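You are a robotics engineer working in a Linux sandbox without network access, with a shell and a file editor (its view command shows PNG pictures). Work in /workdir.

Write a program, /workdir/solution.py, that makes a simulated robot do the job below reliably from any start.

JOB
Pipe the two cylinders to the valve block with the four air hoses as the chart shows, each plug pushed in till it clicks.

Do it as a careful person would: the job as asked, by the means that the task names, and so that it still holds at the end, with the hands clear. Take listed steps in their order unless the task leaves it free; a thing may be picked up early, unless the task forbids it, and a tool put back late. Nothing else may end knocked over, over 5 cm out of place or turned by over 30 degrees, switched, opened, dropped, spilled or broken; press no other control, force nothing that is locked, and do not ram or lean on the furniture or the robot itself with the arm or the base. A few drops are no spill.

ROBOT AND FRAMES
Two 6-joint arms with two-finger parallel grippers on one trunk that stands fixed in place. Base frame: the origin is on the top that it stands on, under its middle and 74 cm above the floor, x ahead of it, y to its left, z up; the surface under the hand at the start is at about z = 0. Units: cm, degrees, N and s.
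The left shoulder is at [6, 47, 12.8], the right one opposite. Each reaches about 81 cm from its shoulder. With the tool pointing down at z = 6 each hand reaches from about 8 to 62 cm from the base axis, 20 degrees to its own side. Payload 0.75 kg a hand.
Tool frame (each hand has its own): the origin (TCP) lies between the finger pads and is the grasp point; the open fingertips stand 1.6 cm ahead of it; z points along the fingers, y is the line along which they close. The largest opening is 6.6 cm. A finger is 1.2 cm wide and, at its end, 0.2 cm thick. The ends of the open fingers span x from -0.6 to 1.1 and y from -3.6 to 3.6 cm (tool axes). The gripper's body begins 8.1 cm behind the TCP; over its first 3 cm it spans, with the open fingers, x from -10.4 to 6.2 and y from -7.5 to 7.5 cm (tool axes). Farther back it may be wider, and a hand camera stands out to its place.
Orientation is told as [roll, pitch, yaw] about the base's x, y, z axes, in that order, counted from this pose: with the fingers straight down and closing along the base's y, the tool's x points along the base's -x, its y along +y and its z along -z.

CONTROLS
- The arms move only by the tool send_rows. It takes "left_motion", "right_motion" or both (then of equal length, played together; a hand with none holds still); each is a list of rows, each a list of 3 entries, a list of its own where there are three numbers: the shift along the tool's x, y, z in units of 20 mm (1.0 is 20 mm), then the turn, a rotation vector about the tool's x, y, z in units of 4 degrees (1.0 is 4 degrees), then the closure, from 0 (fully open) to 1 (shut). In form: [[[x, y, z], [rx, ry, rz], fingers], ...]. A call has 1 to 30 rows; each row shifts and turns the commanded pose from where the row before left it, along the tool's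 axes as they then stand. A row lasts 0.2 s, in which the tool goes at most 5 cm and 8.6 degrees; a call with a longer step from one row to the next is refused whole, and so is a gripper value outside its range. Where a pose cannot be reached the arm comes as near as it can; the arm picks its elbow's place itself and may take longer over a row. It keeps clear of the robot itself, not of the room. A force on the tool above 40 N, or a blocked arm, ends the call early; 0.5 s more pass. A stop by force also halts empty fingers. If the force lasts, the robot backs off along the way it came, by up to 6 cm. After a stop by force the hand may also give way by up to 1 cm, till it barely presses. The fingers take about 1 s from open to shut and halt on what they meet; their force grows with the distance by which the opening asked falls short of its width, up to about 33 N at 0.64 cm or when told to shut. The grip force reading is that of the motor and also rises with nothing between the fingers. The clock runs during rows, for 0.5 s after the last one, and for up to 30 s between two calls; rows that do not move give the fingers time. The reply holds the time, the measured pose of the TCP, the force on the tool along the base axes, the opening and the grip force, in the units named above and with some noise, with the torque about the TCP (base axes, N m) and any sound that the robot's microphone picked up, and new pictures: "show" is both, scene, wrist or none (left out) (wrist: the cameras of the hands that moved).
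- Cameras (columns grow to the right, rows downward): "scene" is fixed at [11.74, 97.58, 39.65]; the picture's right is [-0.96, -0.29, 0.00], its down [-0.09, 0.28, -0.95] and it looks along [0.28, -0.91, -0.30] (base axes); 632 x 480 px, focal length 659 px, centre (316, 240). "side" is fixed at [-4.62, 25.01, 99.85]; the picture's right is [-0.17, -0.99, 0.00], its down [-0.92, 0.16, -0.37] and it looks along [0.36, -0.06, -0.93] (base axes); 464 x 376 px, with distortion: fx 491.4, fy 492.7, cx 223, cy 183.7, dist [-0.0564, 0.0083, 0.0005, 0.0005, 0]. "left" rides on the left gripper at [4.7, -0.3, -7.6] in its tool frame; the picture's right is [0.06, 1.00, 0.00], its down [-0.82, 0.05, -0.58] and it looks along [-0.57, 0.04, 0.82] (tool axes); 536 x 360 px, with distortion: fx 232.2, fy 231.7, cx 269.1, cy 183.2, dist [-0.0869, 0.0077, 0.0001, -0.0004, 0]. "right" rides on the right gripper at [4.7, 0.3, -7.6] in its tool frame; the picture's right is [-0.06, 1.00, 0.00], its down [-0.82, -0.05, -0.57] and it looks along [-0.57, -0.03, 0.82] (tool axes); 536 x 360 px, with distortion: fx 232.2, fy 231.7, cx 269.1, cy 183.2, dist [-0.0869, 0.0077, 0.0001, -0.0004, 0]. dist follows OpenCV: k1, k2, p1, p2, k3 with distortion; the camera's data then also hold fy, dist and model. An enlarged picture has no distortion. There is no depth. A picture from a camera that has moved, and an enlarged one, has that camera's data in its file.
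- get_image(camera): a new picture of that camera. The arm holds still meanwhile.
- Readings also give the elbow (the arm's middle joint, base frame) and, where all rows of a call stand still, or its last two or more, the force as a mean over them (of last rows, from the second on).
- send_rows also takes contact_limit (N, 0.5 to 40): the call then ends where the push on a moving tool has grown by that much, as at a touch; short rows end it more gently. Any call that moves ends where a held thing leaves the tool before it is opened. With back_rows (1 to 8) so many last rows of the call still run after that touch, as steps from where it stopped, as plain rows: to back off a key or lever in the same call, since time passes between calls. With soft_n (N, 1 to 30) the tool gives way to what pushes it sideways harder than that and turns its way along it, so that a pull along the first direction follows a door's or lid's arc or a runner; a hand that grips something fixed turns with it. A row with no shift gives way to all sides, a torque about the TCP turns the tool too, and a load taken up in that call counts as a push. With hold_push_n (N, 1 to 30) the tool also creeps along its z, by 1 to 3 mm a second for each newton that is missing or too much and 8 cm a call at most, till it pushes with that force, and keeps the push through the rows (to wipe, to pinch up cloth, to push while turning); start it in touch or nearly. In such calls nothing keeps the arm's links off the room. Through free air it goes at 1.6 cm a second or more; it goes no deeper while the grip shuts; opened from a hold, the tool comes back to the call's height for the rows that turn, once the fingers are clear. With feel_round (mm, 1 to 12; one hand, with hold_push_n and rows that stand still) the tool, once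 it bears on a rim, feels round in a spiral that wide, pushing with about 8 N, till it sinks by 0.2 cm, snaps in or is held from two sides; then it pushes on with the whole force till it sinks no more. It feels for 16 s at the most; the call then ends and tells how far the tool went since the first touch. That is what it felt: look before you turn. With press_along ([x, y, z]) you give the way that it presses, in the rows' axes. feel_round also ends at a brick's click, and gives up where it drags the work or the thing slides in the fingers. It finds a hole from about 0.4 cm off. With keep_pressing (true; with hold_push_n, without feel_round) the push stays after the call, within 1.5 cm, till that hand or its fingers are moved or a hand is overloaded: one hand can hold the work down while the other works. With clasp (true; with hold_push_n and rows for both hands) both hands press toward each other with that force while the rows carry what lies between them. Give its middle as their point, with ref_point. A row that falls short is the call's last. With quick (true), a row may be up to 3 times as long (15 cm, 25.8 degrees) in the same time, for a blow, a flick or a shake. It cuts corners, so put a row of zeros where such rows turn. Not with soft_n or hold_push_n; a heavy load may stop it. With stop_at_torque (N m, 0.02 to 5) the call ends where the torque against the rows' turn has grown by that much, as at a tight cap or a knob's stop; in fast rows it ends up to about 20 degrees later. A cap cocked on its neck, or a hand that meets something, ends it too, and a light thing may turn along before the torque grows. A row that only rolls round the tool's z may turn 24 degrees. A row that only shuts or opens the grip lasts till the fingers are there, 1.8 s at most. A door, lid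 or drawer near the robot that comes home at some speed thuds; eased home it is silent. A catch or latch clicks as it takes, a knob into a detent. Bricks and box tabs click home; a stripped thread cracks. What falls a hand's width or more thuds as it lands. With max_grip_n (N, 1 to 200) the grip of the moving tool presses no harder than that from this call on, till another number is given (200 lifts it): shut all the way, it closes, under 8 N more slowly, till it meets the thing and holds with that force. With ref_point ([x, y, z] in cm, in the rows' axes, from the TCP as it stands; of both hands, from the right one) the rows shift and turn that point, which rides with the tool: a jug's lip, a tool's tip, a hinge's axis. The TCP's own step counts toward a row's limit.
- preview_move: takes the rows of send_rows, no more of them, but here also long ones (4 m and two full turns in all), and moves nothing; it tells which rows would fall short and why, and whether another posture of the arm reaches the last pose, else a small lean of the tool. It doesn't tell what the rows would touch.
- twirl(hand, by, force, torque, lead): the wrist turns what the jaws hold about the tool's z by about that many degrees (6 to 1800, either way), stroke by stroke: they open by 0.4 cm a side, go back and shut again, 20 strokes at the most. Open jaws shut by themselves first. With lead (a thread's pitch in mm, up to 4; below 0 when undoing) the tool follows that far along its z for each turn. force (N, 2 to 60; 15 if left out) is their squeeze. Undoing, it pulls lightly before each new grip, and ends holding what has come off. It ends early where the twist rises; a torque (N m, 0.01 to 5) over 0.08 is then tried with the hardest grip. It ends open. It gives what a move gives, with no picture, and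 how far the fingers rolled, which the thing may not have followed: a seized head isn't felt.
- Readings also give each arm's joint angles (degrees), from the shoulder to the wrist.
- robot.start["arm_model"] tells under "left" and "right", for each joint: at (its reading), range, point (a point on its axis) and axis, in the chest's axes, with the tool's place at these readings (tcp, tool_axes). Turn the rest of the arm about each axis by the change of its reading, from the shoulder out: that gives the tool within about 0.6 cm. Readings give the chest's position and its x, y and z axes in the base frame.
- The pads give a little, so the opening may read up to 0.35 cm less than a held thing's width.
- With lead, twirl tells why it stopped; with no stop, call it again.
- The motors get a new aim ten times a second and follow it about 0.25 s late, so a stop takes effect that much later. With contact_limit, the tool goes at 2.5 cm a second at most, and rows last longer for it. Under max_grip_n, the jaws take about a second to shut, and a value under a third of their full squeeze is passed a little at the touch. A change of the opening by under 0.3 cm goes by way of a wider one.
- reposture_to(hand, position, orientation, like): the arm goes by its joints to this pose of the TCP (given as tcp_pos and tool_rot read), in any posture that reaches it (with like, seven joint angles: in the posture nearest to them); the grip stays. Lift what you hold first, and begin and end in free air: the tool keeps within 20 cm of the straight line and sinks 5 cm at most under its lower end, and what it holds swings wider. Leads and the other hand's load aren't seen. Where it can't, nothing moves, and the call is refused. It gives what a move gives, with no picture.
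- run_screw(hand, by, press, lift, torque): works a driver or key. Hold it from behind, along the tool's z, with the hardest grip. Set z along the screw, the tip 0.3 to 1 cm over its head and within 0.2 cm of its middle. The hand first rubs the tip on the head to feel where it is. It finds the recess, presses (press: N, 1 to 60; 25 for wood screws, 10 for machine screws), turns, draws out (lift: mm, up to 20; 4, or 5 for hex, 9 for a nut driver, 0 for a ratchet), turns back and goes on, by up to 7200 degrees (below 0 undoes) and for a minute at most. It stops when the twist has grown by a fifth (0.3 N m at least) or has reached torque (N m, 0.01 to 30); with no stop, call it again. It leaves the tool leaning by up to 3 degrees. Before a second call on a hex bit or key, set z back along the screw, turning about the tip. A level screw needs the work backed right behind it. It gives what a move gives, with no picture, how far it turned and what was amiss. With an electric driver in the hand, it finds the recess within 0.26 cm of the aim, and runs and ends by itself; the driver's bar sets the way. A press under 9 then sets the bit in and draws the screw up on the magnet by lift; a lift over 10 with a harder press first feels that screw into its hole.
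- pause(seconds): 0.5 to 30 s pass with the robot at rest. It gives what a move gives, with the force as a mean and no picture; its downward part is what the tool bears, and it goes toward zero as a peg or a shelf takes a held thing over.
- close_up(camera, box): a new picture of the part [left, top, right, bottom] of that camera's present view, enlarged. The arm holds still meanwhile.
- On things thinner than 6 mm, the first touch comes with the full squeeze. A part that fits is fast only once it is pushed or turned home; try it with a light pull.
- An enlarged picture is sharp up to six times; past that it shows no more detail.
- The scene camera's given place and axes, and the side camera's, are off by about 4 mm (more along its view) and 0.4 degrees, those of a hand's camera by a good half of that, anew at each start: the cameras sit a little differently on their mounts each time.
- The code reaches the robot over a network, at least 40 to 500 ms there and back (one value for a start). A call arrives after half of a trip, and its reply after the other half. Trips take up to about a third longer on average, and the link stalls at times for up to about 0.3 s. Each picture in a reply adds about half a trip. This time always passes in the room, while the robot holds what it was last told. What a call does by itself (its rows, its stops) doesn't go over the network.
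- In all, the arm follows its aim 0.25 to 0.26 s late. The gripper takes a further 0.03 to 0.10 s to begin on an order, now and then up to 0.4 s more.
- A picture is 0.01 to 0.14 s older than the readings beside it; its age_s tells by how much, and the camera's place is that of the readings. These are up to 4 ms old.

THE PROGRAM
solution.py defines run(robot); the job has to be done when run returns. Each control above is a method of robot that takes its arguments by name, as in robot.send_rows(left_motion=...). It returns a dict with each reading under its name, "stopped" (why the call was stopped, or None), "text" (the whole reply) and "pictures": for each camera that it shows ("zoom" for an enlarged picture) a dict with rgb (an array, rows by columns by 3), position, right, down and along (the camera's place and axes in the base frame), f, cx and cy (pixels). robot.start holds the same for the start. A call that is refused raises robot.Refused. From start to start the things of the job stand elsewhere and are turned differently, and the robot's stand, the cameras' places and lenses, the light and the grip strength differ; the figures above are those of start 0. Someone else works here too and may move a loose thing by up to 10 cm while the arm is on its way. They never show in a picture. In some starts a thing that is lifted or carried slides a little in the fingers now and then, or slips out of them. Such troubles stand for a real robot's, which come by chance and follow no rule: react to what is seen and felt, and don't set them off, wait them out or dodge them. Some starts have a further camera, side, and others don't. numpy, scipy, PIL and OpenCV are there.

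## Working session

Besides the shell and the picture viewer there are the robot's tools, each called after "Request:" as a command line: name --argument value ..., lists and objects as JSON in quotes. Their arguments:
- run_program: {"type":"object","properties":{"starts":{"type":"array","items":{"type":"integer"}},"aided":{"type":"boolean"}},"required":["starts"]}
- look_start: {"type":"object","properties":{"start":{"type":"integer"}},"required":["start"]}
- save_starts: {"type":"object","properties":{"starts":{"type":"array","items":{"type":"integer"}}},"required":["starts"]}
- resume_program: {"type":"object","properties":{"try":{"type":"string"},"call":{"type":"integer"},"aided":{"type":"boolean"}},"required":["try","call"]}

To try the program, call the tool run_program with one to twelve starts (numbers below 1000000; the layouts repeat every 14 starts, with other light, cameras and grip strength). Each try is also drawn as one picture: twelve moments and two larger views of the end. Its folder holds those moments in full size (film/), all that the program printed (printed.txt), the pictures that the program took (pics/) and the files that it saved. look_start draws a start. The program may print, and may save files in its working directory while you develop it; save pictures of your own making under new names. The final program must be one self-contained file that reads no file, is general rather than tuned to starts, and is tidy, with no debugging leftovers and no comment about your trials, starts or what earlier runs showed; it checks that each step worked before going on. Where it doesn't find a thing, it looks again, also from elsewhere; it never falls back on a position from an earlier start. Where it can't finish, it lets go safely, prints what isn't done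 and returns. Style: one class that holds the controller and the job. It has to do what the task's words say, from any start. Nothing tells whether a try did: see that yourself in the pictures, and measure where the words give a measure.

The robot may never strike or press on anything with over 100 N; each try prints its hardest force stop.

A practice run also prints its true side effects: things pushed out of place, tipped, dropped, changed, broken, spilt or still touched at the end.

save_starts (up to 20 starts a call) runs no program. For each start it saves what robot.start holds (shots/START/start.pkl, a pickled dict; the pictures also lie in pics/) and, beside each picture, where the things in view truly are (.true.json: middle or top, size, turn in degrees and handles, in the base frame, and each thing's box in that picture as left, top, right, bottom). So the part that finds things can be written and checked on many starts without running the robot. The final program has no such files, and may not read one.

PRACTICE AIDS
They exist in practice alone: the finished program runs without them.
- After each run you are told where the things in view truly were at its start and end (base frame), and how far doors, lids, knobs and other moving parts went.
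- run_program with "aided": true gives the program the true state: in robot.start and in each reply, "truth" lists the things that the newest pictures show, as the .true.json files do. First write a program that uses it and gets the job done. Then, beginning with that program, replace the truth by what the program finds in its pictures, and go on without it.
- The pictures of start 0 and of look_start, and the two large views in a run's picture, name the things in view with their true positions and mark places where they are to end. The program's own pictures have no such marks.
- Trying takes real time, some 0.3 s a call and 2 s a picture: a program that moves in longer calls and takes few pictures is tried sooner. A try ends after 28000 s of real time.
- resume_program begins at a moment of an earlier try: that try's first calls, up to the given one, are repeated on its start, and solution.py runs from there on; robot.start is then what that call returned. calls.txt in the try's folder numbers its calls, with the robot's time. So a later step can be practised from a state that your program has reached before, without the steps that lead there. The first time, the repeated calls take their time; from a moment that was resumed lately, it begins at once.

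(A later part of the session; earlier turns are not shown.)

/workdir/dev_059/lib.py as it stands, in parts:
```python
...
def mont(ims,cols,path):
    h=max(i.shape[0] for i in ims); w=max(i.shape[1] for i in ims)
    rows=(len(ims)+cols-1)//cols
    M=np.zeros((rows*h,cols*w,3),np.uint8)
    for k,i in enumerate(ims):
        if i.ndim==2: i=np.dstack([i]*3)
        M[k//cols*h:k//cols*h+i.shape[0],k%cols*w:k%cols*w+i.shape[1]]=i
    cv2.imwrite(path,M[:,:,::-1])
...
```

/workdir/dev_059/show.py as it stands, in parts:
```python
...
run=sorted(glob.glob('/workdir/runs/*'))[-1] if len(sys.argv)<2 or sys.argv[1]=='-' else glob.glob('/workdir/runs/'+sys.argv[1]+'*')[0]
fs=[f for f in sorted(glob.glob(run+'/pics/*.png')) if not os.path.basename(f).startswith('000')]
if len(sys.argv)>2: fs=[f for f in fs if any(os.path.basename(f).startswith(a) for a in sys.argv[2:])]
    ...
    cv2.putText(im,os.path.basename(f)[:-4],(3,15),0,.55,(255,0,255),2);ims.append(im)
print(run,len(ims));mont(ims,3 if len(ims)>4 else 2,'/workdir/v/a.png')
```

Request:
run_program --starts '[136,137,138,139,140,141,142,143,144,145,146,147]'

```text
start 136: the program ran to its end; ended at 763 s after 431 calls; force stops 0; side effects: none; picture: runs/059_start136/film.png
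truly, at the start (base frame, cm): blue air hose middle [47.8, 4.8, 0.3]; blue hose plug middle [48.0, 25.8, 0.6], turned 179.0 degrees; blue hose plug middle [47.9, -16.2, 0.6], turned 0.0 degrees; yellow air hose middle [42.2, 22.7, 0.3]; yellow hose plug middle [47.0, 43.0, 0.6], turned -11.0 degrees; yellow hose plug middle [39.3, 2.1, 0.6], turned -178.0 degrees; red air hose middle [52.8, 20.4, 0.4]; red hose plug middle [55.3, 41.1, 0.7], turned 176.0 degrees; red hose plug middle [50.8, -0.3, 0.7], turned -4.0 degrees; black air hose middle [42.8, 23.5, 0.3]; black hose plug middle [41.9, 44.5, 0.6], turned 180.0 degrees; black hose plug middle [44.3, 2.7, 0.6], turned -4.0 degrees; plug-in relay middle [36.8, -22.8, 2.0], turned -90.0 degrees; red fuse middle [30.8, -22.8, 1.9], turned -90.0 degrees; plug-in relay middle [36.8, -27.6, 2.0], turned -90.0 degrees; yellow fuse middle [30.8, -27.6, 1.9], turned -90.0 degrees
truly, at the end (base frame, cm): blue air hose middle [36.5, 21.9, 8.3]; blue hose plug middle [28.3, 20.4, 5.8], turned -22.0 degrees; blue hose plug middle [33.9, 31.5, 5.8], turned 4.0 degrees; yellow air hose middle [24.6, 4.0, 8.5]; yellow hose plug middle [28.3, 16.8, 5.8], turned -3.0 degrees; yellow hose plug middle [27.5, -1.5, 5.8], turned 54.0 degrees; red air hose middle [25.1, 22.6, 7.0]; red hose plug middle [27.5, 31.5, 5.8], turned 89.0 degrees; red hose plug middle [28.3, 13.2, 5.8], turned -52.0 degrees; black air hose middle [37.6, 3.4, 10.1]; black hose plug middle [33.9, -1.5, 5.8], turned -39.0 degrees; black hose plug middle [28.3, 9.6, 5.8], turned 90.0 degrees; power converter middle [30.8, -37.2, 1.8], turned -90.0 degrees; terminal plug middle [24.8, -34.0, 1.7], turned -90.0 degrees; logic card middle [30.8, -32.4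, 2.3], turned -90.0 degrees; plug-in relay middle [36.8, -37.2, 2.0], turned -90.0 degrees

start 137: the program ran to its end; ended at 747 s after 498 calls; force stops 1, the hardest at 47 N; side effects: none; picture: runs/059_start137/film.png
truly, at the start (base frame, cm): blue air hose middle [44.1, 6.8, 0.3]; blue hose plug middle [43.0, 27.7, 0.6], turned -177.0 degrees; blue hose plug middle [45.4, -14.2, 0.6], turned 3.0 degrees; yellow air hose middle [35.5, 14.9, 1.4]; yellow hose plug middle [31.8, 34.9, 1.9], turned -104.0 degrees; yellow hose plug middle [36.7, -5.9, 0.6], turned 0.0 degrees; red air hose middle [47.7, 21.4, 0.4]; red hose plug middle [50.2, 42.1, 0.7], turned -16.0 degrees; red hose plug middle [45.5, 0.7, 0.7], turned 173.0 degrees; black air hose middle [38.0, 23.2, 0.3]; black hose plug middle [36.0, 44.1, 0.6], turned -171.0 degrees; black hose plug middle [40.0, 2.3, 0.6], turned 5.0 degrees; plug-in relay middle [31.8, -22.8, 2.0], turned -90.0 degrees; red fuse middle [25.8, -22.8, 1.9], turned -90.0 degrees; air line chart middle [58.2, 15.0, 13.3], turned -90.0 degrees; terminal plug middle [19.8, -26.0, 1.7], turned -90.0 degrees
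truly, at the end (base frame, cm): blue air hose middle [31.6, 23.1, 6.7]; blue hose plug middle [23.3, 20.4, 5.9], turned -35.0 degrees; blue hose plug middle [29.0, 31.5, 5.8], turned 21.0 degrees; yellow air hose middle [21.8, 3.0, 8.0]; yellow hose plug middle [23.3, 16.7, 5.9], turned -148.0 degrees; yellow hose plug middle [22.4, -1.5, 5.9], turned -147.0 degrees; red air hose middle [18.3, 20.3, 9.0]; red hose plug middle [22.5, 31.5, 5.8], turned 71.0 degrees; red hose plug middle [23.3, 13.2, 5.8], turned -13.0 degrees; black air hose middle [32.5, 4.7, 11.3]; black hose plug middle [28.9, -1.5, 5.8], turned -25.0 degrees; black hose plug middle [23.3, 9.6, 5.8], turned 127.0 degrees; power converter middle [25.8, -37.2, 1.8], turned -90.0 degrees; plug-in relay middle [31.8, -37.2, 2.0], turned -90.0 degrees; logic card middle [25.8, -32.4, 2.3], turned -90.0 degrees; terminal plug middle [19.8, -34.0, 1.7], turned -90.0 degrees
At 293 s: the plug has slipped in the fingers
At 442 s: the fingers are blocked on their way down
At 640 s: another hose was taken along
At 661 s: stopped in row 1 (left hand): the force on the tool passed its limit at 47 N (the readings are from after the stop); the commanded pose is now the measured one

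start 138: the program ran to its end; ended at 542 s after 346 calls; force stops 0; side effects: none; picture: runs/059_start138/film.png
truly, at the start (base frame, cm): blue air hose middle [38.4, 15.0, 0.3]; blue hose plug middle [38.5, 36.0, 0.6], turned 180.0 degrees; blue hose plug middle [38.5, -6.0, 0.6], turned 0.0 degrees; yellow air hose middle [29.7, 7.4, 0.3]; yellow hose plug middle [30.9, 28.3, 0.6], turned -4.0 degrees; yellow hose plug middle [28.3, -13.6, 0.6], turned 176.0 degrees; red air hose middle [41.8, 15.0, 0.3]; red hose plug middle [41.7, 36.0, 0.6], turned 0.0 degrees; red hose plug middle [41.7, -6.0, 0.6], turned 180.0 degrees; black air hose middle [34.4, 21.0, 0.3]; black hose plug middle [32.5, 41.9, 0.7], turned -175.0 degrees; black hose plug middle [36.4, 0.1, 0.7], turned 5.0 degrees; leaflet middle [52.2, -63.0, 13.3], turned -90.0 degrees; plug-in relay middle [26.8, -37.2, 2.0], turned -90.0 degrees; main board middle [38.8, -30.0, 2.5], turned -90.0 degrees; relay unit chassis middle [25.3, -56.0, 4.1], turned -90.0 degrees
truly, at the end (base frame, cm): blue air hose middle [27.0, 22.3, 9.5]; blue hose plug middle [18.3, 20.4, 5.8], turned -32.0 degrees; blue hose plug middle [23.9, 31.5, 5.8], turned 26.0 degrees; yellow air hose middle [14.3, 4.4, 10.4]; yellow hose plug middle [18.3, 16.8, 5.8], turned -15.0 degrees; yellow hose plug middle [17.5, -1.5, 5.8], turned 4.0 degrees; red air hose middle [20.4, 18.5, 10.0]; red hose plug middle [17.5, 31.5, 5.8], turned 21.0 degrees; red hose plug middle [18.3, 13.2, 5.8], turned 159.0 degrees; black air hose middle [27.1, 3.2, 6.1]; black hose plug middle [23.9, -1.5, 5.8], turned -29.0 degrees; black hose plug middle [18.4, 9.7, 5.9], turned 105.0 degrees; plug-in relay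 middle [26.8, -37.2, 2.0], turned -90.0 degrees; power converter middle [20.8, -37.2, 1.8], turned -90.0 degrees; plug-in relay middle [26.8, -32.4, 2.0], turned -90.0 degrees; logic card middle [20.8, -32.4, 2.3], turned -90.0 degrees

start 139: the program ran to its end; ended at 499 s after 391 calls; force stops 0; side effects: none; picture: runs/059_start139/film.png
truly, at the start (base frame, cm): blue air hose middle [43.4, 15.0, 0.3]; blue hose plug middle [43.2, 35.9, 0.6], turned -175.0 degrees; blue hose plug middle [43.5, -6.0, 0.6], turned 1.0 degrees; yellow air hose middle [36.5, 13.3, 0.3]; yellow hose plug middle [36.3, 34.2, 0.6], turned 0.0 degrees; yellow hose plug middle [36.6, -7.7, 0.6], turned -180.0 degrees; red air hose middle [41.1, 26.9, 0.4]; red hose plug middle [40.8, 47.7, 0.6], turned -172.0 degrees; red hose plug middle [41.0, 6.2, 0.6], turned 7.0 degrees; black air hose middle [40.0, 15.0, 0.3]; black hose plug middle [40.0, 36.0, 0.7], turned -180.0 degrees; black hose plug middle [40.0, -6.0, 0.7], turned 1.0 degrees; plug-in relay middle [31.8, -37.2, 2.0], turned -90.0 degrees; relay unit chassis middle [30.3, -56.0, 4.1], turned -90.0 degrees; plug-in relay middle [31.8, -32.4, 2.0], turned -90.0 degrees; power converter middle [25.8, -37.2, 1.8], turned -90.0 degrees
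truly, at the end (base frame, cm): blue air hose middle [31.9, 22.2, 8.6]; blue hose plug middle [23.3, 20.4, 5.8], turned -21.0 degrees; blue hose plug middle [28.9, 31.5, 5.8], turned 53.0 degrees; yellow air hose middle [20.1, 4.1, 8.6]; yellow hose plug middle [23.3, 16.8, 5.8], turned -15.0 degrees; yellow hose plug middle [22.5, -1.5, 5.8], turned 107.0 degrees; red air hose middle [19.3, 17.8, 8.5]; red hose plug middle [22.5, 31.4, 5.8], turned -107.0 degrees; red hose plug middle [23.3, 13.2, 5.8], turned 137.0 degrees; black air hose middle [32.7, 4.4, 10.7]; black hose plug middle [28.9, -1.5, 5.8], turned -25.0 degrees; black hose plug middle [23.3, 9.6, 5.8], turned 110.0 degrees; power converter middle [25.8, -37.2, 1.8], turned -90.0 degrees; logic card middle [25.8, -32.4, 2.3], turned -90.0 degrees; plug-in relay middle [31.8, -37.2, 2.0], turned -90.0 degrees; terminal plug middle [19.8, -34.0, 1.7], turned -90.0 degrees
At 122 s: another hose was taken along

start 140: the program ran to its end; ended at 572 s after 467 calls; force stops 0; side effects: none; picture: runs/059_start140/film.png
truly, at the start (base frame, cm): blue air hose middle [42.7, 6.4, 0.3]; blue hose plug middle [43.2, 27.4, 0.6], turned 179.0 degrees; blue hose plug middle [42.2, -14.6, 0.6], turned 0.0 degrees; yellow air hose middle [38.1, 21.1, 0.3]; yellow hose plug middle [39.2, 42.0, 0.6], turned -4.0 degrees; yellow hose plug middle [36.8, 0.2, 0.6], turned 177.0 degrees; red air hose middle [48.9, 21.5, 0.4]; red hose plug middle [51.7, 42.2, 0.7], turned -12.0 degrees; red hose plug middle [46.3, 0.8, 0.6], turned 175.0 degrees; black air hose middle [41.3, 12.6, 0.5]; black hose plug middle [40.8, 33.6, 0.6], turned -180.0 degrees; black hose plug middle [45.4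, -7.7, 0.6], turned 19.0 degrees; plug-in relay middle [31.8, -22.8, 2.0], turned -90.0 degrees; red fuse middle [25.8, -22.8, 1.9], turned -90.0 degrees; terminal plug middle [19.8, -26.0, 1.7], turned -90.0 degrees; plug-in relay middle [31.8, -27.6, 2.0], turned -90.0 degrees
truly, at the end (base frame, cm): blue air hose middle [30.2, 21.4, 7.0]; blue hose plug middle [23.3, 20.4, 5.8], turned -23.0 degrees; blue hose plug middle [28.9, 31.5, 5.8], turned 20.0 degrees; yellow air hose middle [20.2, 3.9, 8.6]; yellow hose plug middle [23.3, 16.8, 5.8], turned -21.0 degrees; yellow hose plug middle [22.5, -1.5, 5.8], turned 95.0 degrees; red air hose middle [25.2, 18.8, 8.5]; red hose plug middle [22.5, 31.5, 5.8], turned -45.0 degrees; red hose plug middle [23.3, 13.2, 5.8], turned 21.0 degrees; black air hose middle [32.8, 3.7, 10.6]; black hose plug middle [28.9, -1.5, 5.8], turned -22.0 degrees; black hose plug middle [23.3, 9.6, 5.8], turned 101.0 degrees; power converter middle [25.8, -37.2, 1.8], turned -90.0 degrees; plug-in relay middle [31.8, -37.2, 2.0], turned -90.0 degrees; logic card middle [25.8, -32.4, 2.3], turned -90.0 degrees; terminal plug middle [19.8, -34.0, 1.7], turned -90.0 degrees

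start 141: the program ran to its end; ended at 441 s after 331 calls; force stops 0; side effects: none; picture: runs/059_start141/film.png
truly, at the start (base frame, cm): blue air hose middle [36.3, 7.5, 0.4]; blue hose plug middle [35.4, 28.4, 0.6], turned 0.0 degrees; blue hose plug middle [36.6, -13.5, 0.6], turned 180.0 degrees; yellow air hose middle [32.0, 5.7, 0.3]; yellow hose plug middle [31.3, 26.7, 0.6], turned 2.0 degrees; yellow hose plug middle [32.4, -15.3, 0.6], turned -179.0 degrees; red air hose middle [41.6, 14.4, 0.3]; red hose plug middle [41.7, 35.4, 0.6], turned 0.0 degrees; red hose plug middle [41.4, -6.5, 0.6], turned 180.0 degrees; black air hose middle [37.3, 21.3, 0.3]; black hose plug middle [40.5, 41.7, 0.7], turned 179.0 degrees; black hose plug middle [33.6, 0.9, 0.7], turned 178.0 degrees; plug-in relay middle [26.8, -22.8, 2.0], turned -90.0 degrees; air line chart middle [53.2, 15.0, 13.3], turned -90.0 degrees; red fuse middle [20.8, -22.8, 1.9], turned -90.0 degrees; plug-in relay middle [26.8, -27.6, 2.0], turned -90.0 degrees
truly, at the end (base frame, cm): blue air hose middle [25.9, 21.4, 11.2]; blue hose plug middle [18.3, 20.4, 5.8], turned -23.0 degrees; blue hose plug middle [23.9, 31.5, 5.8], turned 25.0 degrees; yellow air hose middle [14.5, 5.1, 11.5]; yellow hose plug middle [18.3, 16.8, 5.8], turned -14.0 degrees; yellow hose plug middle [17.5, -1.5, 5.8], turned 20.0 degrees; red air hose middle [23.2, 21.4, 9.9]; red hose plug middle [17.5, 31.5, 5.9], turned 35.0 degrees; red hose plug middle [18.2, 13.3, 5.9], turned 162.0 degrees; black air hose middle [26.3, 2.5, 5.6]; black hose plug middle [23.9, -1.5, 5.8], turned -37.0 degrees; black hose plug middle [18.3, 9.6, 5.8], turned 94.0 degrees; plug-in relay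 middle [26.8, -37.2, 2.0], turned -90.0 degrees; power converter middle [20.8, -37.2, 1.8], turned -90.0 degrees; plug-in relay middle [26.8, -32.4, 2.0], turned -90.0 degrees; logic card middle [20.8, -32.4, 2.3], turned -90.0 degrees

start 142: the program ran to its end; ended at 464 s after 338 calls; force stops 0; side effects: none; picture: runs/059_start142/film.png
truly, at the start (base frame, cm): blue air hose middle [51.5, 8.7, 0.4]; blue hose plug middle [48.3, 29.4, 0.6], turned -167.0 degrees; blue hose plug middle [53.8, -12.1, 0.6], turned 7.0 degrees; yellow air hose middle [40.9, 7.4, 0.3]; yellow hose plug middle [41.3, 28.4, 0.6], turned -1.0 degrees; yellow hose plug middle [40.4, -13.6, 0.6], turned 179.0 degrees; red air hose middle [50.7, 19.4, 0.3]; red hose plug middle [50.1, 40.1, 0.6], turned 6.0 degrees; red hose plug middle [50.6, -1.4, 0.6], turned -171.0 degrees; black air hose middle [43.9, 20.4, 0.3]; black hose plug middle [43.7, 41.4, 0.7], turned -179.0 degrees; black hose plug middle [44.2, -0.6, 0.7], turned 1.0 degrees; red fuse middle [30.8, -22.8, 1.9], turned -90.0 degrees; plug-in relay middle [36.8, -22.8, 2.0], turned -90.0 degrees; terminal plug middle [24.8, -26.0, 1.7], turned -90.0 degrees; yellow fuse middle [30.8, -27.6, 1.9], turned -90.0 degrees
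truly, at the end (base frame, cm): blue air hose middle [37.1, 22.2, 9.3]; blue hose plug middle [28.3, 20.4, 5.8], turned -15.0 degrees; blue hose plug middle [33.9, 31.5, 5.8], turned 47.0 degrees; yellow air hose middle [25.2, 3.9, 8.5]; yellow hose plug middle [28.3, 16.8, 5.8], turned -16.0 degrees; yellow hose plug middle [27.5, -1.5, 5.8], turned 107.0 degrees; red air hose middle [24.3, 18.1, 8.4]; red hose plug middle [27.5, 31.5, 5.8], turned -105.0 degrees; red hose plug middle [28.2, 13.2, 5.8], turned 159.0 degrees; black air hose middle [37.9, 4.3, 10.4]; black hose plug middle [33.9, -1.6, 5.9], turned -23.0 degrees; black hose plug middle [28.3, 9.6, 5.8], turned 115.0 degrees; terminal plug middle [24.8, -34.0, 1.7], turned -90.0 degrees; power converter middle [30.8, -37.2, 1.8], turned -90.0 degrees; logic card middle [30.8, -32.4, 2.3], turned -90.0 degrees; plug-in relay middle [36.8, -37.2, 2.0], turned -90.0 degrees

start 143: the program ran to its end; ended at 625 s after 378 calls; force stops 0; side effects: none; picture: runs/059_start143/film.png
truly, at the start (base frame, cm): blue air hose middle [45.2, 23.9, 0.3]; blue hose plug middle [48.9, 44.6, 0.6], turned 170.0 degrees; blue hose plug middle [41.8, 3.2, 0.6], turned -9.0 degrees; yellow air hose middle [36.4, 24.7, 0.3]; yellow hose plug middle [35.2, 45.6, 0.6], turned 3.0 degrees; yellow hose plug middle [37.3, 3.7, 0.6], turned -177.0 degrees; red air hose middle [44.5, 9.0, 0.4]; red hose plug middle [43.8, 30.0, 0.7], turned -159.0 degrees; red hose plug middle [43.7, -11.9, 0.6], turned -4.0 degrees; black air hose middle [41.8, 16.9, 0.3]; black hose plug middle [43.4, 37.8, 0.7], turned 175.0 degrees; black hose plug middle [40.4, -4.1, 0.7], turned -3.0 degrees; plug-in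 relay middle [31.8, -22.8, 2.0], turned -90.0 degrees; red fuse middle [25.8, -22.8, 1.9], turned -90.0 degrees; air line chart middle [58.2, 15.0, 13.3], turned -90.0 degrees; plug-in relay middle [31.8, -27.6, 2.0], turned -90.0 degrees
truly, at the end (base frame, cm): blue air hose middle [32.0, 22.3, 9.2]; blue hose plug middle [23.2, 20.4, 5.9], turned -44.0 degrees; blue hose plug middle [28.9, 31.5, 5.8], turned 78.0 degrees; yellow air hose middle [21.4, 3.2, 7.9]; yellow hose plug middle [23.2, 16.8, 5.9], turned -21.0 degrees; yellow hose plug middle [22.5, -1.5, 5.8], turned 96.0 degrees; red air hose middle [19.6, 18.1, 7.7]; red hose plug middle [22.5, 31.5, 5.8], turned -109.0 degrees; red hose plug middle [23.3, 13.2, 5.8], turned 148.0 degrees; black air hose middle [32.9, 4.3, 10.1]; black hose plug middle [28.9, -1.5, 5.8], turned -27.0 degrees; black hose plug middle [23.3, 9.6, 5.8], turned 110.0 degrees; power converter middle [25.8, -37.2, 1.8], turned -90.0 degrees; plug-in relay middle [31.8, -37.2, 2.0], turned -90.0 degrees; logic card middle [25.8, -32.4, 2.3], turned -90.0 degrees; terminal plug middle [19.8, -34.0, 1.7], turned -90.0 degrees

start 144: the program ran to its end; ended at 949 s after 651 calls; force stops 0; side effects: none; picture: runs/059_start144/film.png
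truly, at the start (base frame, cm): blue air hose middle [41.7, 24.6, 0.5]; blue hose plug middle [38.7, 45.0, 0.7], turned 14.0 degrees; blue hose plug middle [38.8, 4.2, 0.7], turned 168.0 degrees; yellow air hose middle [39.7, 7.8, 0.4]; yellow hose plug middle [34.8, 27.7, 0.6], turned 25.0 degrees; yellow hose plug middle [40.5, -13.1, 0.6], turned -179.0 degrees; red air hose middle [47.7, 21.3, 0.4]; red hose plug middle [50.6, 42.0, 0.7], turned 176.0 degrees; red hose plug middle [45.5, 0.6, 0.6], turned -5.0 degrees; black air hose middle [38.0, 13.6, 0.4]; black hose plug middle [46.9, 32.2, 0.7], turned 147.0 degrees; black hose plug middle [36.0, -6.7, 0.6], turned 7.0 degrees; plug-in relay middle [31.8, -22.8, 2.0], turned -90.0 degrees; red fuse middle [25.8, -22.8, 1.9], turned -90.0 degrees; plug-in relay middle [31.8, -27.6, 2.0], turned -90.0 degrees; air line chart middle [58.1, 15.0, 13.3], turned -90.0 degrees
truly, at the end (base frame, cm): blue air hose middle [31.0, 21.3, 8.6]; blue hose plug middle [23.3, 20.4, 5.8], turned -75.0 degrees; blue hose plug middle [28.9, 31.5, 5.8], turned 37.0 degrees; yellow air hose middle [28.1, 5.0, 8.6]; yellow hose plug middle [23.3, 16.8, 5.8], turned -35.0 degrees; yellow hose plug middle [22.5, -1.5, 5.8], turned 99.0 degrees; red air hose middle [20.4, 18.4, 9.9]; red hose plug middle [22.5, 31.4, 5.9], turned -108.0 degrees; red hose plug middle [23.3, 13.2, 5.8], turned 6.0 degrees; black air hose middle [31.9, 1.8, 8.5]; black hose plug middle [23.3, 9.6, 5.8], turned -53.0 degrees; black hose plug middle [28.9, -1.5, 5.8], turned 138.0 degrees; power converter middle [25.8, -37.2, 1.8], turned -90.0 degrees; logic card middle [25.8, -32.4, 2.3], turned -90.0 degrees; plug-in relay middle [31.8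, -37.2, 2.0], turned -90.0 degrees; terminal plug middle [19.8, -34.0, 1.7], turned -90.0 degrees
At 259 s: the plug is not between the fingers
At 350 s: stopped in row 3 (left hand): the held thing left the tool; the commanded pose is now the measured one
At 487 s: the plug is not held well
At 649 s: the plug is not held well

start 145: the program ran to its end; ended at 774 s after 618 calls; force stops 1, the hardest at 40 N; side effects: none; picture: runs/059_start145/film.png
truly, at the start (base frame, cm): blue air hose middle [47.0, 8.8, 0.4]; blue hose plug middle [42.5, 29.0, 0.6], turned -158.0 degrees; blue hose plug middle [52.3, -11.0, 0.7], turned 14.0 degrees; yellow air hose middle [36.9, 22.0, 0.3]; yellow hose plug middle [37.1, 43.0, 0.6], turned -1.0 degrees; yellow hose plug middle [36.5, 1.0, 0.6], turned 179.0 degrees; red air hose middle [46.2, 20.1, 0.3]; red hose plug middle [45.8, 41.0, 0.6], turned 2.0 degrees; red hose plug middle [46.4, -0.9, 0.6], turned -179.0 degrees; black air hose middle [40.4, 20.5, 0.3]; black hose plug middle [40.6, 41.4, 0.7], turned 179.0 degrees; black hose plug middle [40.1, -0.5, 0.7], turned -1.0 degrees; plug-in relay middle [31.8, -37.2, 2.0], turned -90.0 degrees; relay unit chassis middle [30.3, -56.0, 4.1], turned -90.0 degrees; plug-in relay middle [31.8, -32.4, 2.0], turned -90.0 degrees; power converter middle [25.8, -37.2, 1.8], turned -90.0 degrees
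truly, at the end (base frame, cm): blue air hose middle [24.7, 22.1, 8.3]; blue hose plug middle [28.9, 31.5, 5.8], turned 20.0 degrees; blue hose plug middle [23.3, 20.4, 5.8], turned -51.0 degrees; yellow air hose middle [19.2, 4.9, 8.7]; yellow hose plug middle [23.3, 16.8, 5.8], turned -13.0 degrees; yellow hose plug middle [22.4, -1.4, 5.9], turned 78.0 degrees; red air hose middle [18.2, 18.0, 9.4]; red hose plug middle [22.5, 31.4, 5.9], turned -116.0 degrees; red hose plug middle [23.2, 13.2, 5.9], turned 115.0 degrees; black air hose middle [31.5, 1.5, 7.4]; black hose plug middle [23.3, 9.6, 5.8], turned -128.0 degrees; black hose plug middle [28.9, -1.5, 5.8], turned 121.0 degrees; power converter middle [25.8, -37.2, 1.8], turned -90.0 degrees; logic card middle [25.8, -32.4, 2.3], turned -90.0 degrees; plug-in relay middle [31.8, -37.2, 2.0], turned -90.0 degrees; terminal plug middle [19.8, -34.0, 1.7], turned -90.0 degrees
At 252 s: the plug has slipped in the fingers
At 478 s: another hose was taken along
At 699 s: the plug has slipped in the fingers

start 146: the program ran to its end; ended at 707 s after 419 calls; force stops 0; side effects: none; picture: runs/059_start146/film.png
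truly, at the start (base frame, cm): blue air hose middle [34.4, 24.4, 0.4]; blue hose plug middle [30.4, 45.0, 0.6], turned -168.0 degrees; blue hose plug middle [38.2, 3.8, 0.6], turned 6.0 degrees; yellow air hose middle [31.4, 15.0, 0.3]; yellow hose plug middle [29.4, 35.8, 0.6], turned 12.0 degrees; yellow hose plug middle [31.5, -6.0, 0.6], turned -180.0 degrees; red air hose middle [39.9, 14.1, 0.3]; red hose plug middle [40.0, 35.1, 0.6], turned 0.0 degrees; red hose plug middle [39.7, -6.9, 0.6], turned 180.0 degrees; black air hose middle [35.4, 15.2, 0.3]; black hose plug middle [36.7, 36.1, 0.6], turned 178.0 degrees; black hose plug middle [34.7, -5.7, 0.6], turned -1.0 degrees; leaflet middle [52.2, -63.0, 13.3], turned -90.0 degrees; plug-in relay middle [26.8, -37.2, 2.0], turned -90.0 degrees; main board middle [38.8, -30.0, 2.5], turned -90.0 degrees; relay unit chassis middle [25.3, -56.0, 4.1], turned -90.0 degrees
truly, at the end (base frame, cm): blue air hose middle [26.1, 22.0, 12.2]; blue hose plug middle [18.3, 20.4, 5.8], turned -22.0 degrees; blue hose plug middle [23.9, 31.5, 5.8], turned 37.0 degrees; yellow air hose middle [14.3, 4.9, 11.3]; yellow hose plug middle [18.3, 16.8, 5.8], turned -17.0 degrees; yellow hose plug middle [17.5, -1.4, 5.9], turned -6.0 degrees; red air hose middle [23.1, 21.7, 9.7]; red hose plug middle [17.5, 31.5, 5.8], turned 20.0 degrees; red hose plug middle [18.3, 13.2, 5.8], turned 164.0 degrees; black air hose middle [26.7, 3.1, 6.2]; black hose plug middle [23.9, -1.5, 5.8], turned -40.0 degrees; black hose plug middle [18.3, 9.7, 5.9], turned 92.0 degrees; plug-in relay middle [26.8, -37.2, 2.0], turned -90.0 degrees; power converter middle [20.8, -37.2, 1.8], turned -90.0 degrees; plug-in relay middle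 [26.8, -32.4, 2.0], turned -90.0 degrees; logic card middle [20.8, -32.4, 2.3], turned -90.0 degrees
At 166 s: another hose was taken along
At 223 s: another hose was taken along

start 147: the program ran to its end; ended at 645 s after 424 calls; force stops 0; side effects: none; picture: runs/059_start147/film.png
truly, at the start (base frame, cm): blue air hose middle [48.4, 15.0, 0.3]; blue hose plug middle [48.5, 36.0, 0.6], turned 180.0 degrees; blue hose plug middle [48.5, -6.0, 0.6], turned 0.0 degrees; yellow air hose middle [41.0, 15.4, 0.3]; yellow hose plug middle [41.0, 36.4, 0.6], turned 0.0 degrees; yellow hose plug middle [40.8, -5.6, 0.6], turned 180.0 degrees; red air hose middle [51.8, 15.0, 0.3]; red hose plug middle [51.7, 36.0, 0.6], turned 0.0 degrees; red hose plug middle [51.7, -6.0, 0.6], turned 180.0 degrees; black air hose middle [45.0, 19.3, 0.3]; black hose plug middle [44.8, 40.3, 0.7], turned -180.0 degrees; black hose plug middle [45.1, -1.7, 0.7], turned 0.0 degrees; red fuse middle [30.8, -22.8, 1.9], turned -90.0 degrees; plug-in relay middle [36.8, -22.8, 2.0], turned -90.0 degrees; terminal plug middle [24.8, -26.0, 1.7], turned -90.0 degrees; yellow fuse middle [30.8, -27.6, 1.9], turned -90.0 degrees
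truly, at the end (base frame, cm): blue air hose middle [36.3, 21.6, 8.2]; blue hose plug middle [28.3, 20.4, 5.8], turned -24.0 degrees; blue hose plug middle [33.9, 31.5, 5.8], turned 31.0 degrees; yellow air hose middle [24.9, 4.2, 8.5]; yellow hose plug middle [28.3, 16.8, 5.8], turned -17.0 degrees; yellow hose plug middle [27.5, -1.5, 5.8], turned 92.0 degrees; red air hose middle [33.5, 23.2, 9.3]; red hose plug middle [27.5, 31.5, 5.8], turned -105.0 degrees; red hose plug middle [28.3, 13.2, 5.8], turned 169.0 degrees; black air hose middle [37.7, 4.0, 10.1]; black hose plug middle [33.8, -1.5, 5.9], turned -35.0 degrees; black hose plug middle [28.3, 9.6, 5.8], turned 109.0 degrees; power converter middle [30.8, -37.2, 1.8], turned -90.0 degrees; terminal plug middle [24.8, -34.0, 1.7], turned -90.0 degrees; logic card middle [30.8, -32.4, 2.3], turned -90.0 degrees; plug-in relay middle [36.8, -37.2, 2.0], turned -90.0 degrees
```

```bash
cd /workdir/dev; cat ovl.py; python ovl.py 059; ls ../runs/059_start137 ../runs/059_start137/film; cat ../runs/059_start137/printed.txt ../runs/059_start145/printed.txt; grep -v -E "(send_rows|get_image|close_up|reposture_to)$" ../runs/059_start145/calls.txt | head -20;  grep -v -E "(send_rows|get_image|close_up|reposture_to)$" ../runs/059_start137/calls.txt | head; ls ../runs/059_start137/pics | tail -50 | tr '\n' ' '
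```

```text
import sys,glob,cv2,numpy as np
T=[]
for r in sorted(glob.glob(f'/workdir/runs/{sys.argv[1]}_*')):
    f=sorted(glob.glob(r+'/film/*.png')); a,b=cv2.imread(f[0]),cv2.imread(f[-1])
    m=cv2.addWeighted(a,.4,b,.6,10); m=cv2.resize(m,(480,int(480*m.shape[0]/m.shape[1])))
    cv2.putText(m,r.split('start')[1],(5,22),0,.8,(0,255,255),2); T.append(m)
h=max(t.shape[0] for t in T); T=[np.pad(t,((0,h-t.shape[0]),(0,0),(0,0))) for t in T]
while len(T)%4: T.append(T[0]*0)
cv2.imwrite('/workdir/v/ovl.png',np.vstack([np.hstack(T[i:i+4]) for i in range(0,len(T),4)]))
../runs/059_start137:
calls.txt
film
film.png
pics
printed.txt
solution.py

../runs/059_start137/film:
00_0s.png
01_38s.png
02_67s.png
03_100s.png
04_127s.png
05_185s.png
06_234s.png
07_334s.png
08_416s.png
09_569s.png
10_669s.png
11_747s.png
At 293 s: the plug has slipped in the fingers
At 442 s: the fingers are blocked on their way down
At 640 s: another hose was taken along
At 661 s: stopped in row 1 (left hand): the force on the tool passed its limit at 47 N (the readings are from after the stop); the commanded pose is now the measured one
At 252 s: the plug has slipped in the fingers
At 478 s: another hose was taken along
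At 699 s: the plug has slipped in the fingers
456_zoom.json 456_zoom.png 463_zoom.json 463_zoom.png 466_zoom.json 466_zoom.png 468_zoom.json 468_zoom.png 470_zoom.json 470_zoom.png 477_left.json 477_left.png 479_left.json 479_left.png 480_zoom.json 480_zoom.png 492_left.json 492_left.png 495_left.json 495_left.png 496_zoom.json 496_zoom.png 499_zoom.json 499_zoom.png 506_zoom.json 506_zoom.png 508_zoom.json 508_zoom.png 511_zoom.json 511_zoom.png 513_zoom.json 513_zoom.png 516_zoom.json 516_zoom.png 532_zoom.json 532_zoom.png 534_zoom.json 534_zoom.png 536_zoom.json 536_zoom.png 538_zoom.json 538_zoom.png 540_zoom.json 540_zoom.png 542_zoom.json 542_zoom.png 544_zoom.json 544_zoom.png 546_zoom.json 546_zoom.png 
```

View /workdir/v/ovl.png

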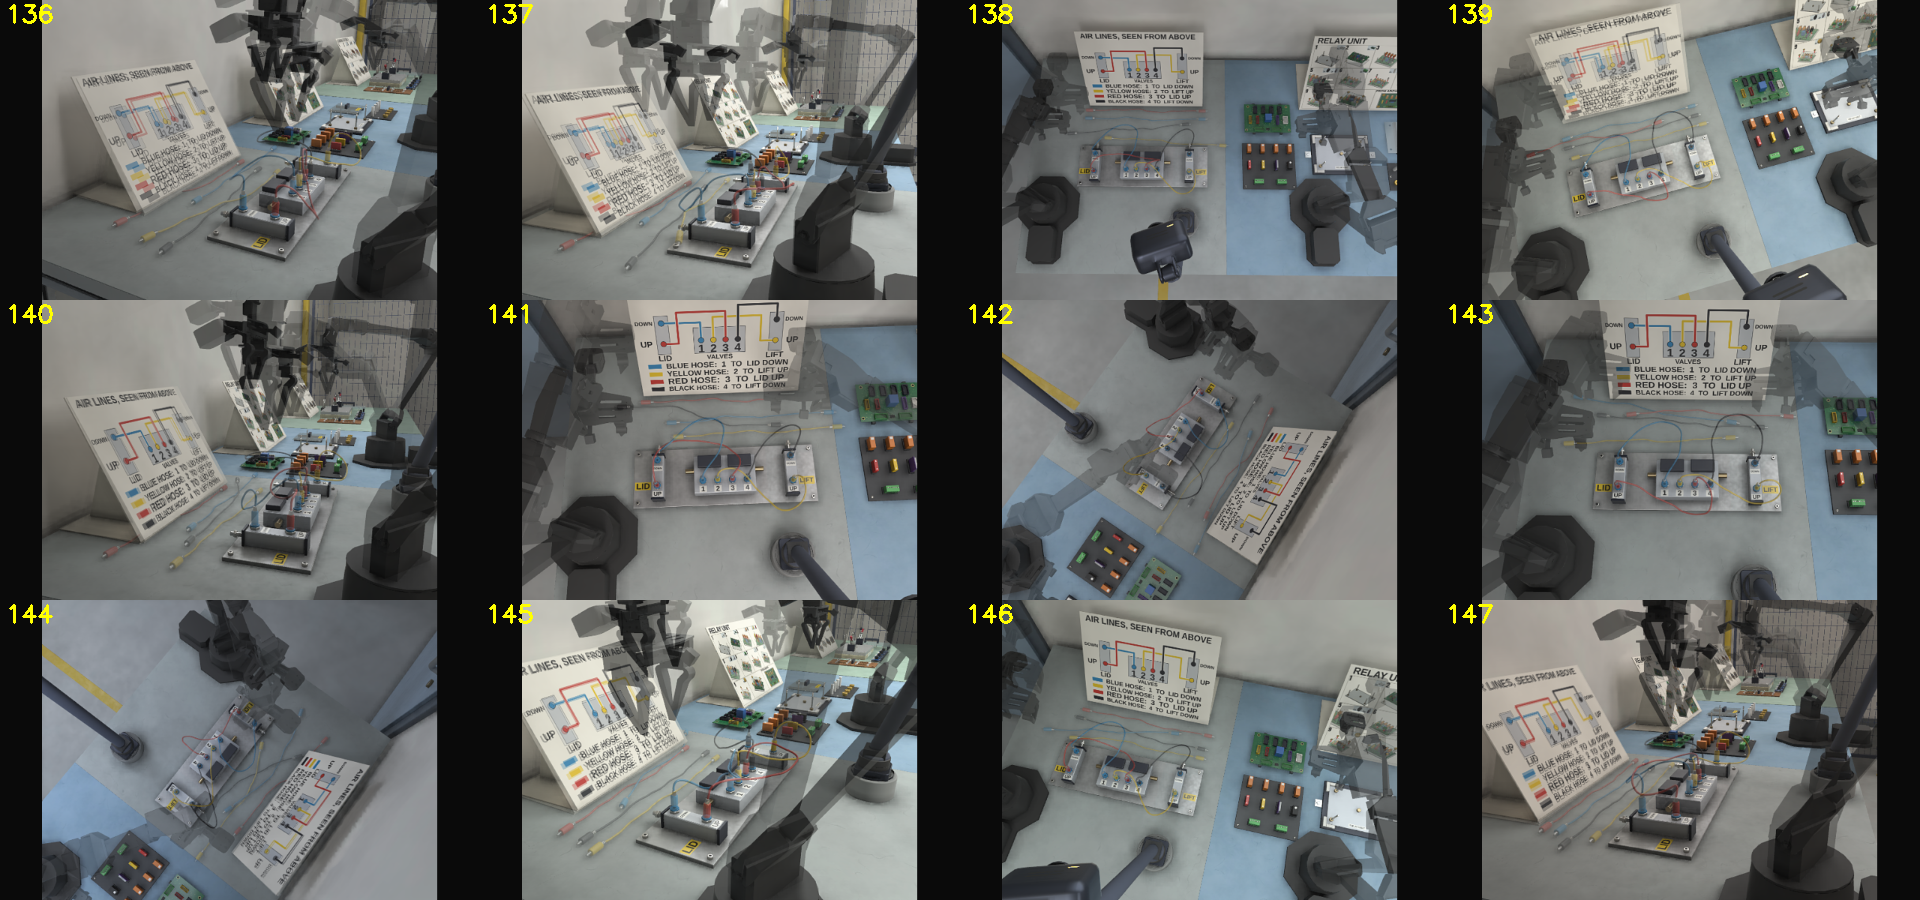

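```bash
cd /workdir; awk '$2>610 && $2<690' runs/059_start137/calls.txt | tr '\n' ';'; echo; cat runs/059_start137/pics/456_zoom.json; ls runs/059_start137/pics | grep png | awk -F_ '$1>425 && $1<480' | tr '\n' ' '; grep -n "def call" -A50 dev/p3_arm.py
```

```text
401 610.5 s send_rows;402 616.2 s send_rows;403 616.5 s get_image;404 619.8 s send_rows;405 620.1 s get_image;406 620.6 s close_up;407 622.5 s send_rows;408 624.5 s send_rows;409 624.8 s close_up;410 626.1 s send_rows;411 627.1 s send_rows;412 628.1 s send_rows;413 629.1 s send_rows;414 630.3 s send_rows;415 631.7 s send_rows;416 632.0 s close_up;417 633.3 s send_rows;418 633.6 s close_up;419 635.2 s send_rows;420 635.5 s close_up;421 636.8 s send_rows;422 637.1 s close_up;423 639.0 s send_rows;424 640.4 s send_rows;425 641.4 s send_rows;426 642.6 s send_rows;427 643.8 s send_rows;428 647.7 s send_rows;429 648.0 s get_image;430 651.1 s send_rows;431 651.4 s get_image;432 652.0 s close_up;433 654.6 s send_rows;434 656.8 s send_rows;435 657.8 s send_rows;436 658.8 s send_rows;437 659.8 s send_rows;438 661.0 s send_rows;439 662.4 s send_rows;440 663.7 s send_rows;441 664.9 s send_rows;442 669.2 s send_rows;443 669.6 s get_image;444 676.8 s send_rows;445 678.4 s send_rows;446 678.6 s get_image;447 679.1 s close_up;448 680.9 s send_rows;449 682.7 s send_rows;450 683.0 s close_up;451 684.4 s send_rows;452 685.3 s send_rows;453 686.3 s send_rows;454 687.3 s send_rows;455 688.7 s send_rows;
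{"position": [34.56, 18.82, 13.02], "right": [-0.8912, 0.4531, -0.0214], "down": [0.4508, 0.8899, 0.0707], "along": [0.0511, 0.0534, -0.9973], "f": 672.2, "cx": 284.8, "cy": 278.3, "age_s": 0.05}430_zoom.png 432_zoom.png 434_zoom.png 450_left.png 452_left.png 453_zoom.png 456_zoom.png 463_zoom.png 466_zoom.png 468_zoom.png 470_zoom.png 477_left.png 479_left.png 80:    def call(self, name, **arguments):
81-        reply = getattr(self.robot, name)(**arguments)
82-        if self.side + '_tcp_pos' in reply:
83-            before = self.other.joints()
84-            self.now = self.other.now = reply
85-            self.other.lag = self.other.lag + before - self.other.joints()
86-        for line in reply['text'].splitlines():
87-            if line.startswith('heard'):
88-                self.clicks += 'snap' in line
89-                self.pops += 'pop' in line
90-        return reply
91-
92-    def reading(self):
93-        axes = Rotation.from_euler('xyz', self.now[self.side + '_tool_rot'], degrees=True).as_matrix()
94-        return np.array(self.now[self.side + '_tcp_pos']), axes @ FINGERS_DOWN
95-
96-    def joints(self):
97-        return self.inverse(*self.reading()) + self.offsets
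98-
99-    def pose(self):
100-        return self.forward(self.joints())
101-
102-    def force(self):
103-        return np.array(self.now[self.side + '_ft_force'])
104-
105-    def opening(self):
106-        return self.now[self.side + '_gripper_width']
107-
108-    def posture(self, place, axes):
109-        """The joint angles for a pose, or None where it is not within easy reach."""
110-        q = self.inverse(place, axes)
111-        read = q - self.offsets
112-        wrist = place - axes[:, 2] * HAND - self.shoulder
113-        easy = ((read > JOINT_LOW + 4).all() and (read < JOINT_HIGH - 3).all() and read[2] > 24 and read[4] > 18
114-                and np.hypot(*wrist[:2]) > 12)
115-        return q if easy else None
116-
117-    def send(self, poses, **options):
118-        place, axes = self.reading()
119-        rows = []
120-        for goal in poses:
121-            for next_place, next_axes in poses_between((place, axes), goal, 4.8, 24 if options.get('quick') else 8.4):
122-                rows.append([(axes.T @ (next_place - place) / 2).tolist(),
123-                             (turn_between(axes, next_axes) / 4).tolist(), self.closure])
124-                place, axes = next_place, next_axes
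125-        for first in range(0, len(rows), 30):
126-            reply = self.call('send_rows', **{self.side + '_motion': rows[first:first + 30]}, **options)
127-            if reply['stopped']:
128-                self.lag = self.other.lag = np.zeros(6)
129-                raise RuntimeError(reply['stopped'])
130-        return reply
```

View /workdir/runs/059_start139/film.png

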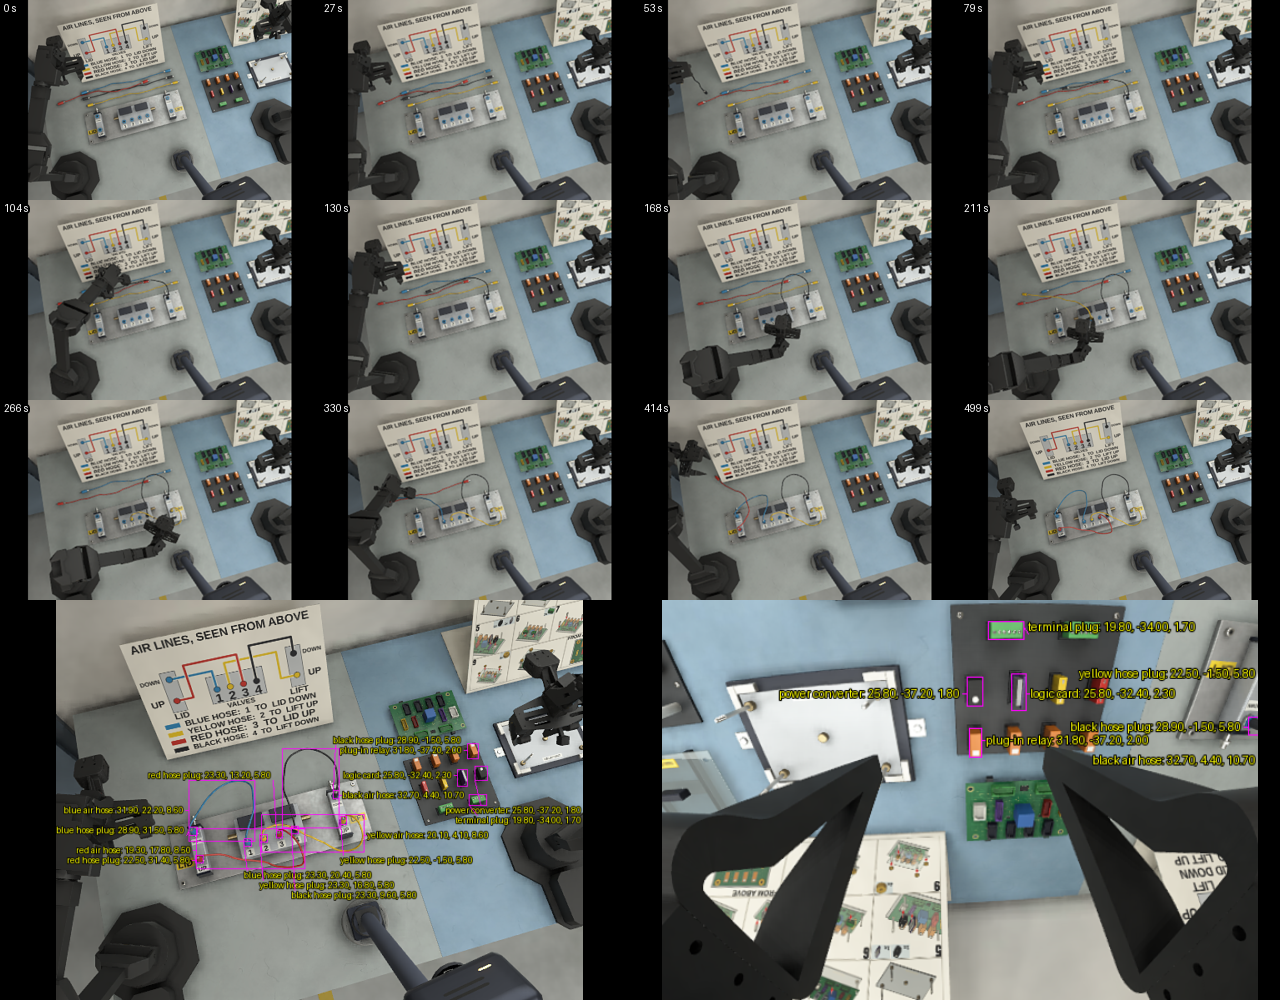

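```bash
cd /workdir/dev; cat > pk.py <<'E'
"""pk.py RUN cols call,call,... : pictures of an unaided try by call number"""
import sys,glob,cv2,os,numpy as np
from lib import mont
r='/workdir/runs/'+sys.argv[1]
calls=[l.split() for l in open(r+'/calls.txt') if l[0].isdigit()]
pc=[int(c[0]) for c in calls if c[3] in('get_image','close_up')]
fs=sorted((f for f in glob.glob(r+'/pics/*.png') if not os.path.basename(f).startswith('000')),key=lambda f:int(os.path.basename(f).split('_')[0]))
print(len(pc),len(fs));ims=[]
a,b=map(int,sys.argv[3].split('-'))
for c,f in zip(pc,fs):
    if a<=c<=b:
        im=cv2.resize(cv2.imread(f),(536,360))[...,::-1];im=np.clip((im/255.)**.75*255,0,255).astype(np.uint8).copy()
        cv2.putText(im,f'{c} {calls[c-1][1]}s',(3,15),0,.5,(255,0,255),2);ims.append(im)
mont(ims,int(sys.argv[2]),'/workdir/v/a.png')
E
python pk.py 059_start137 3 422-447
```

```text
114 114
```

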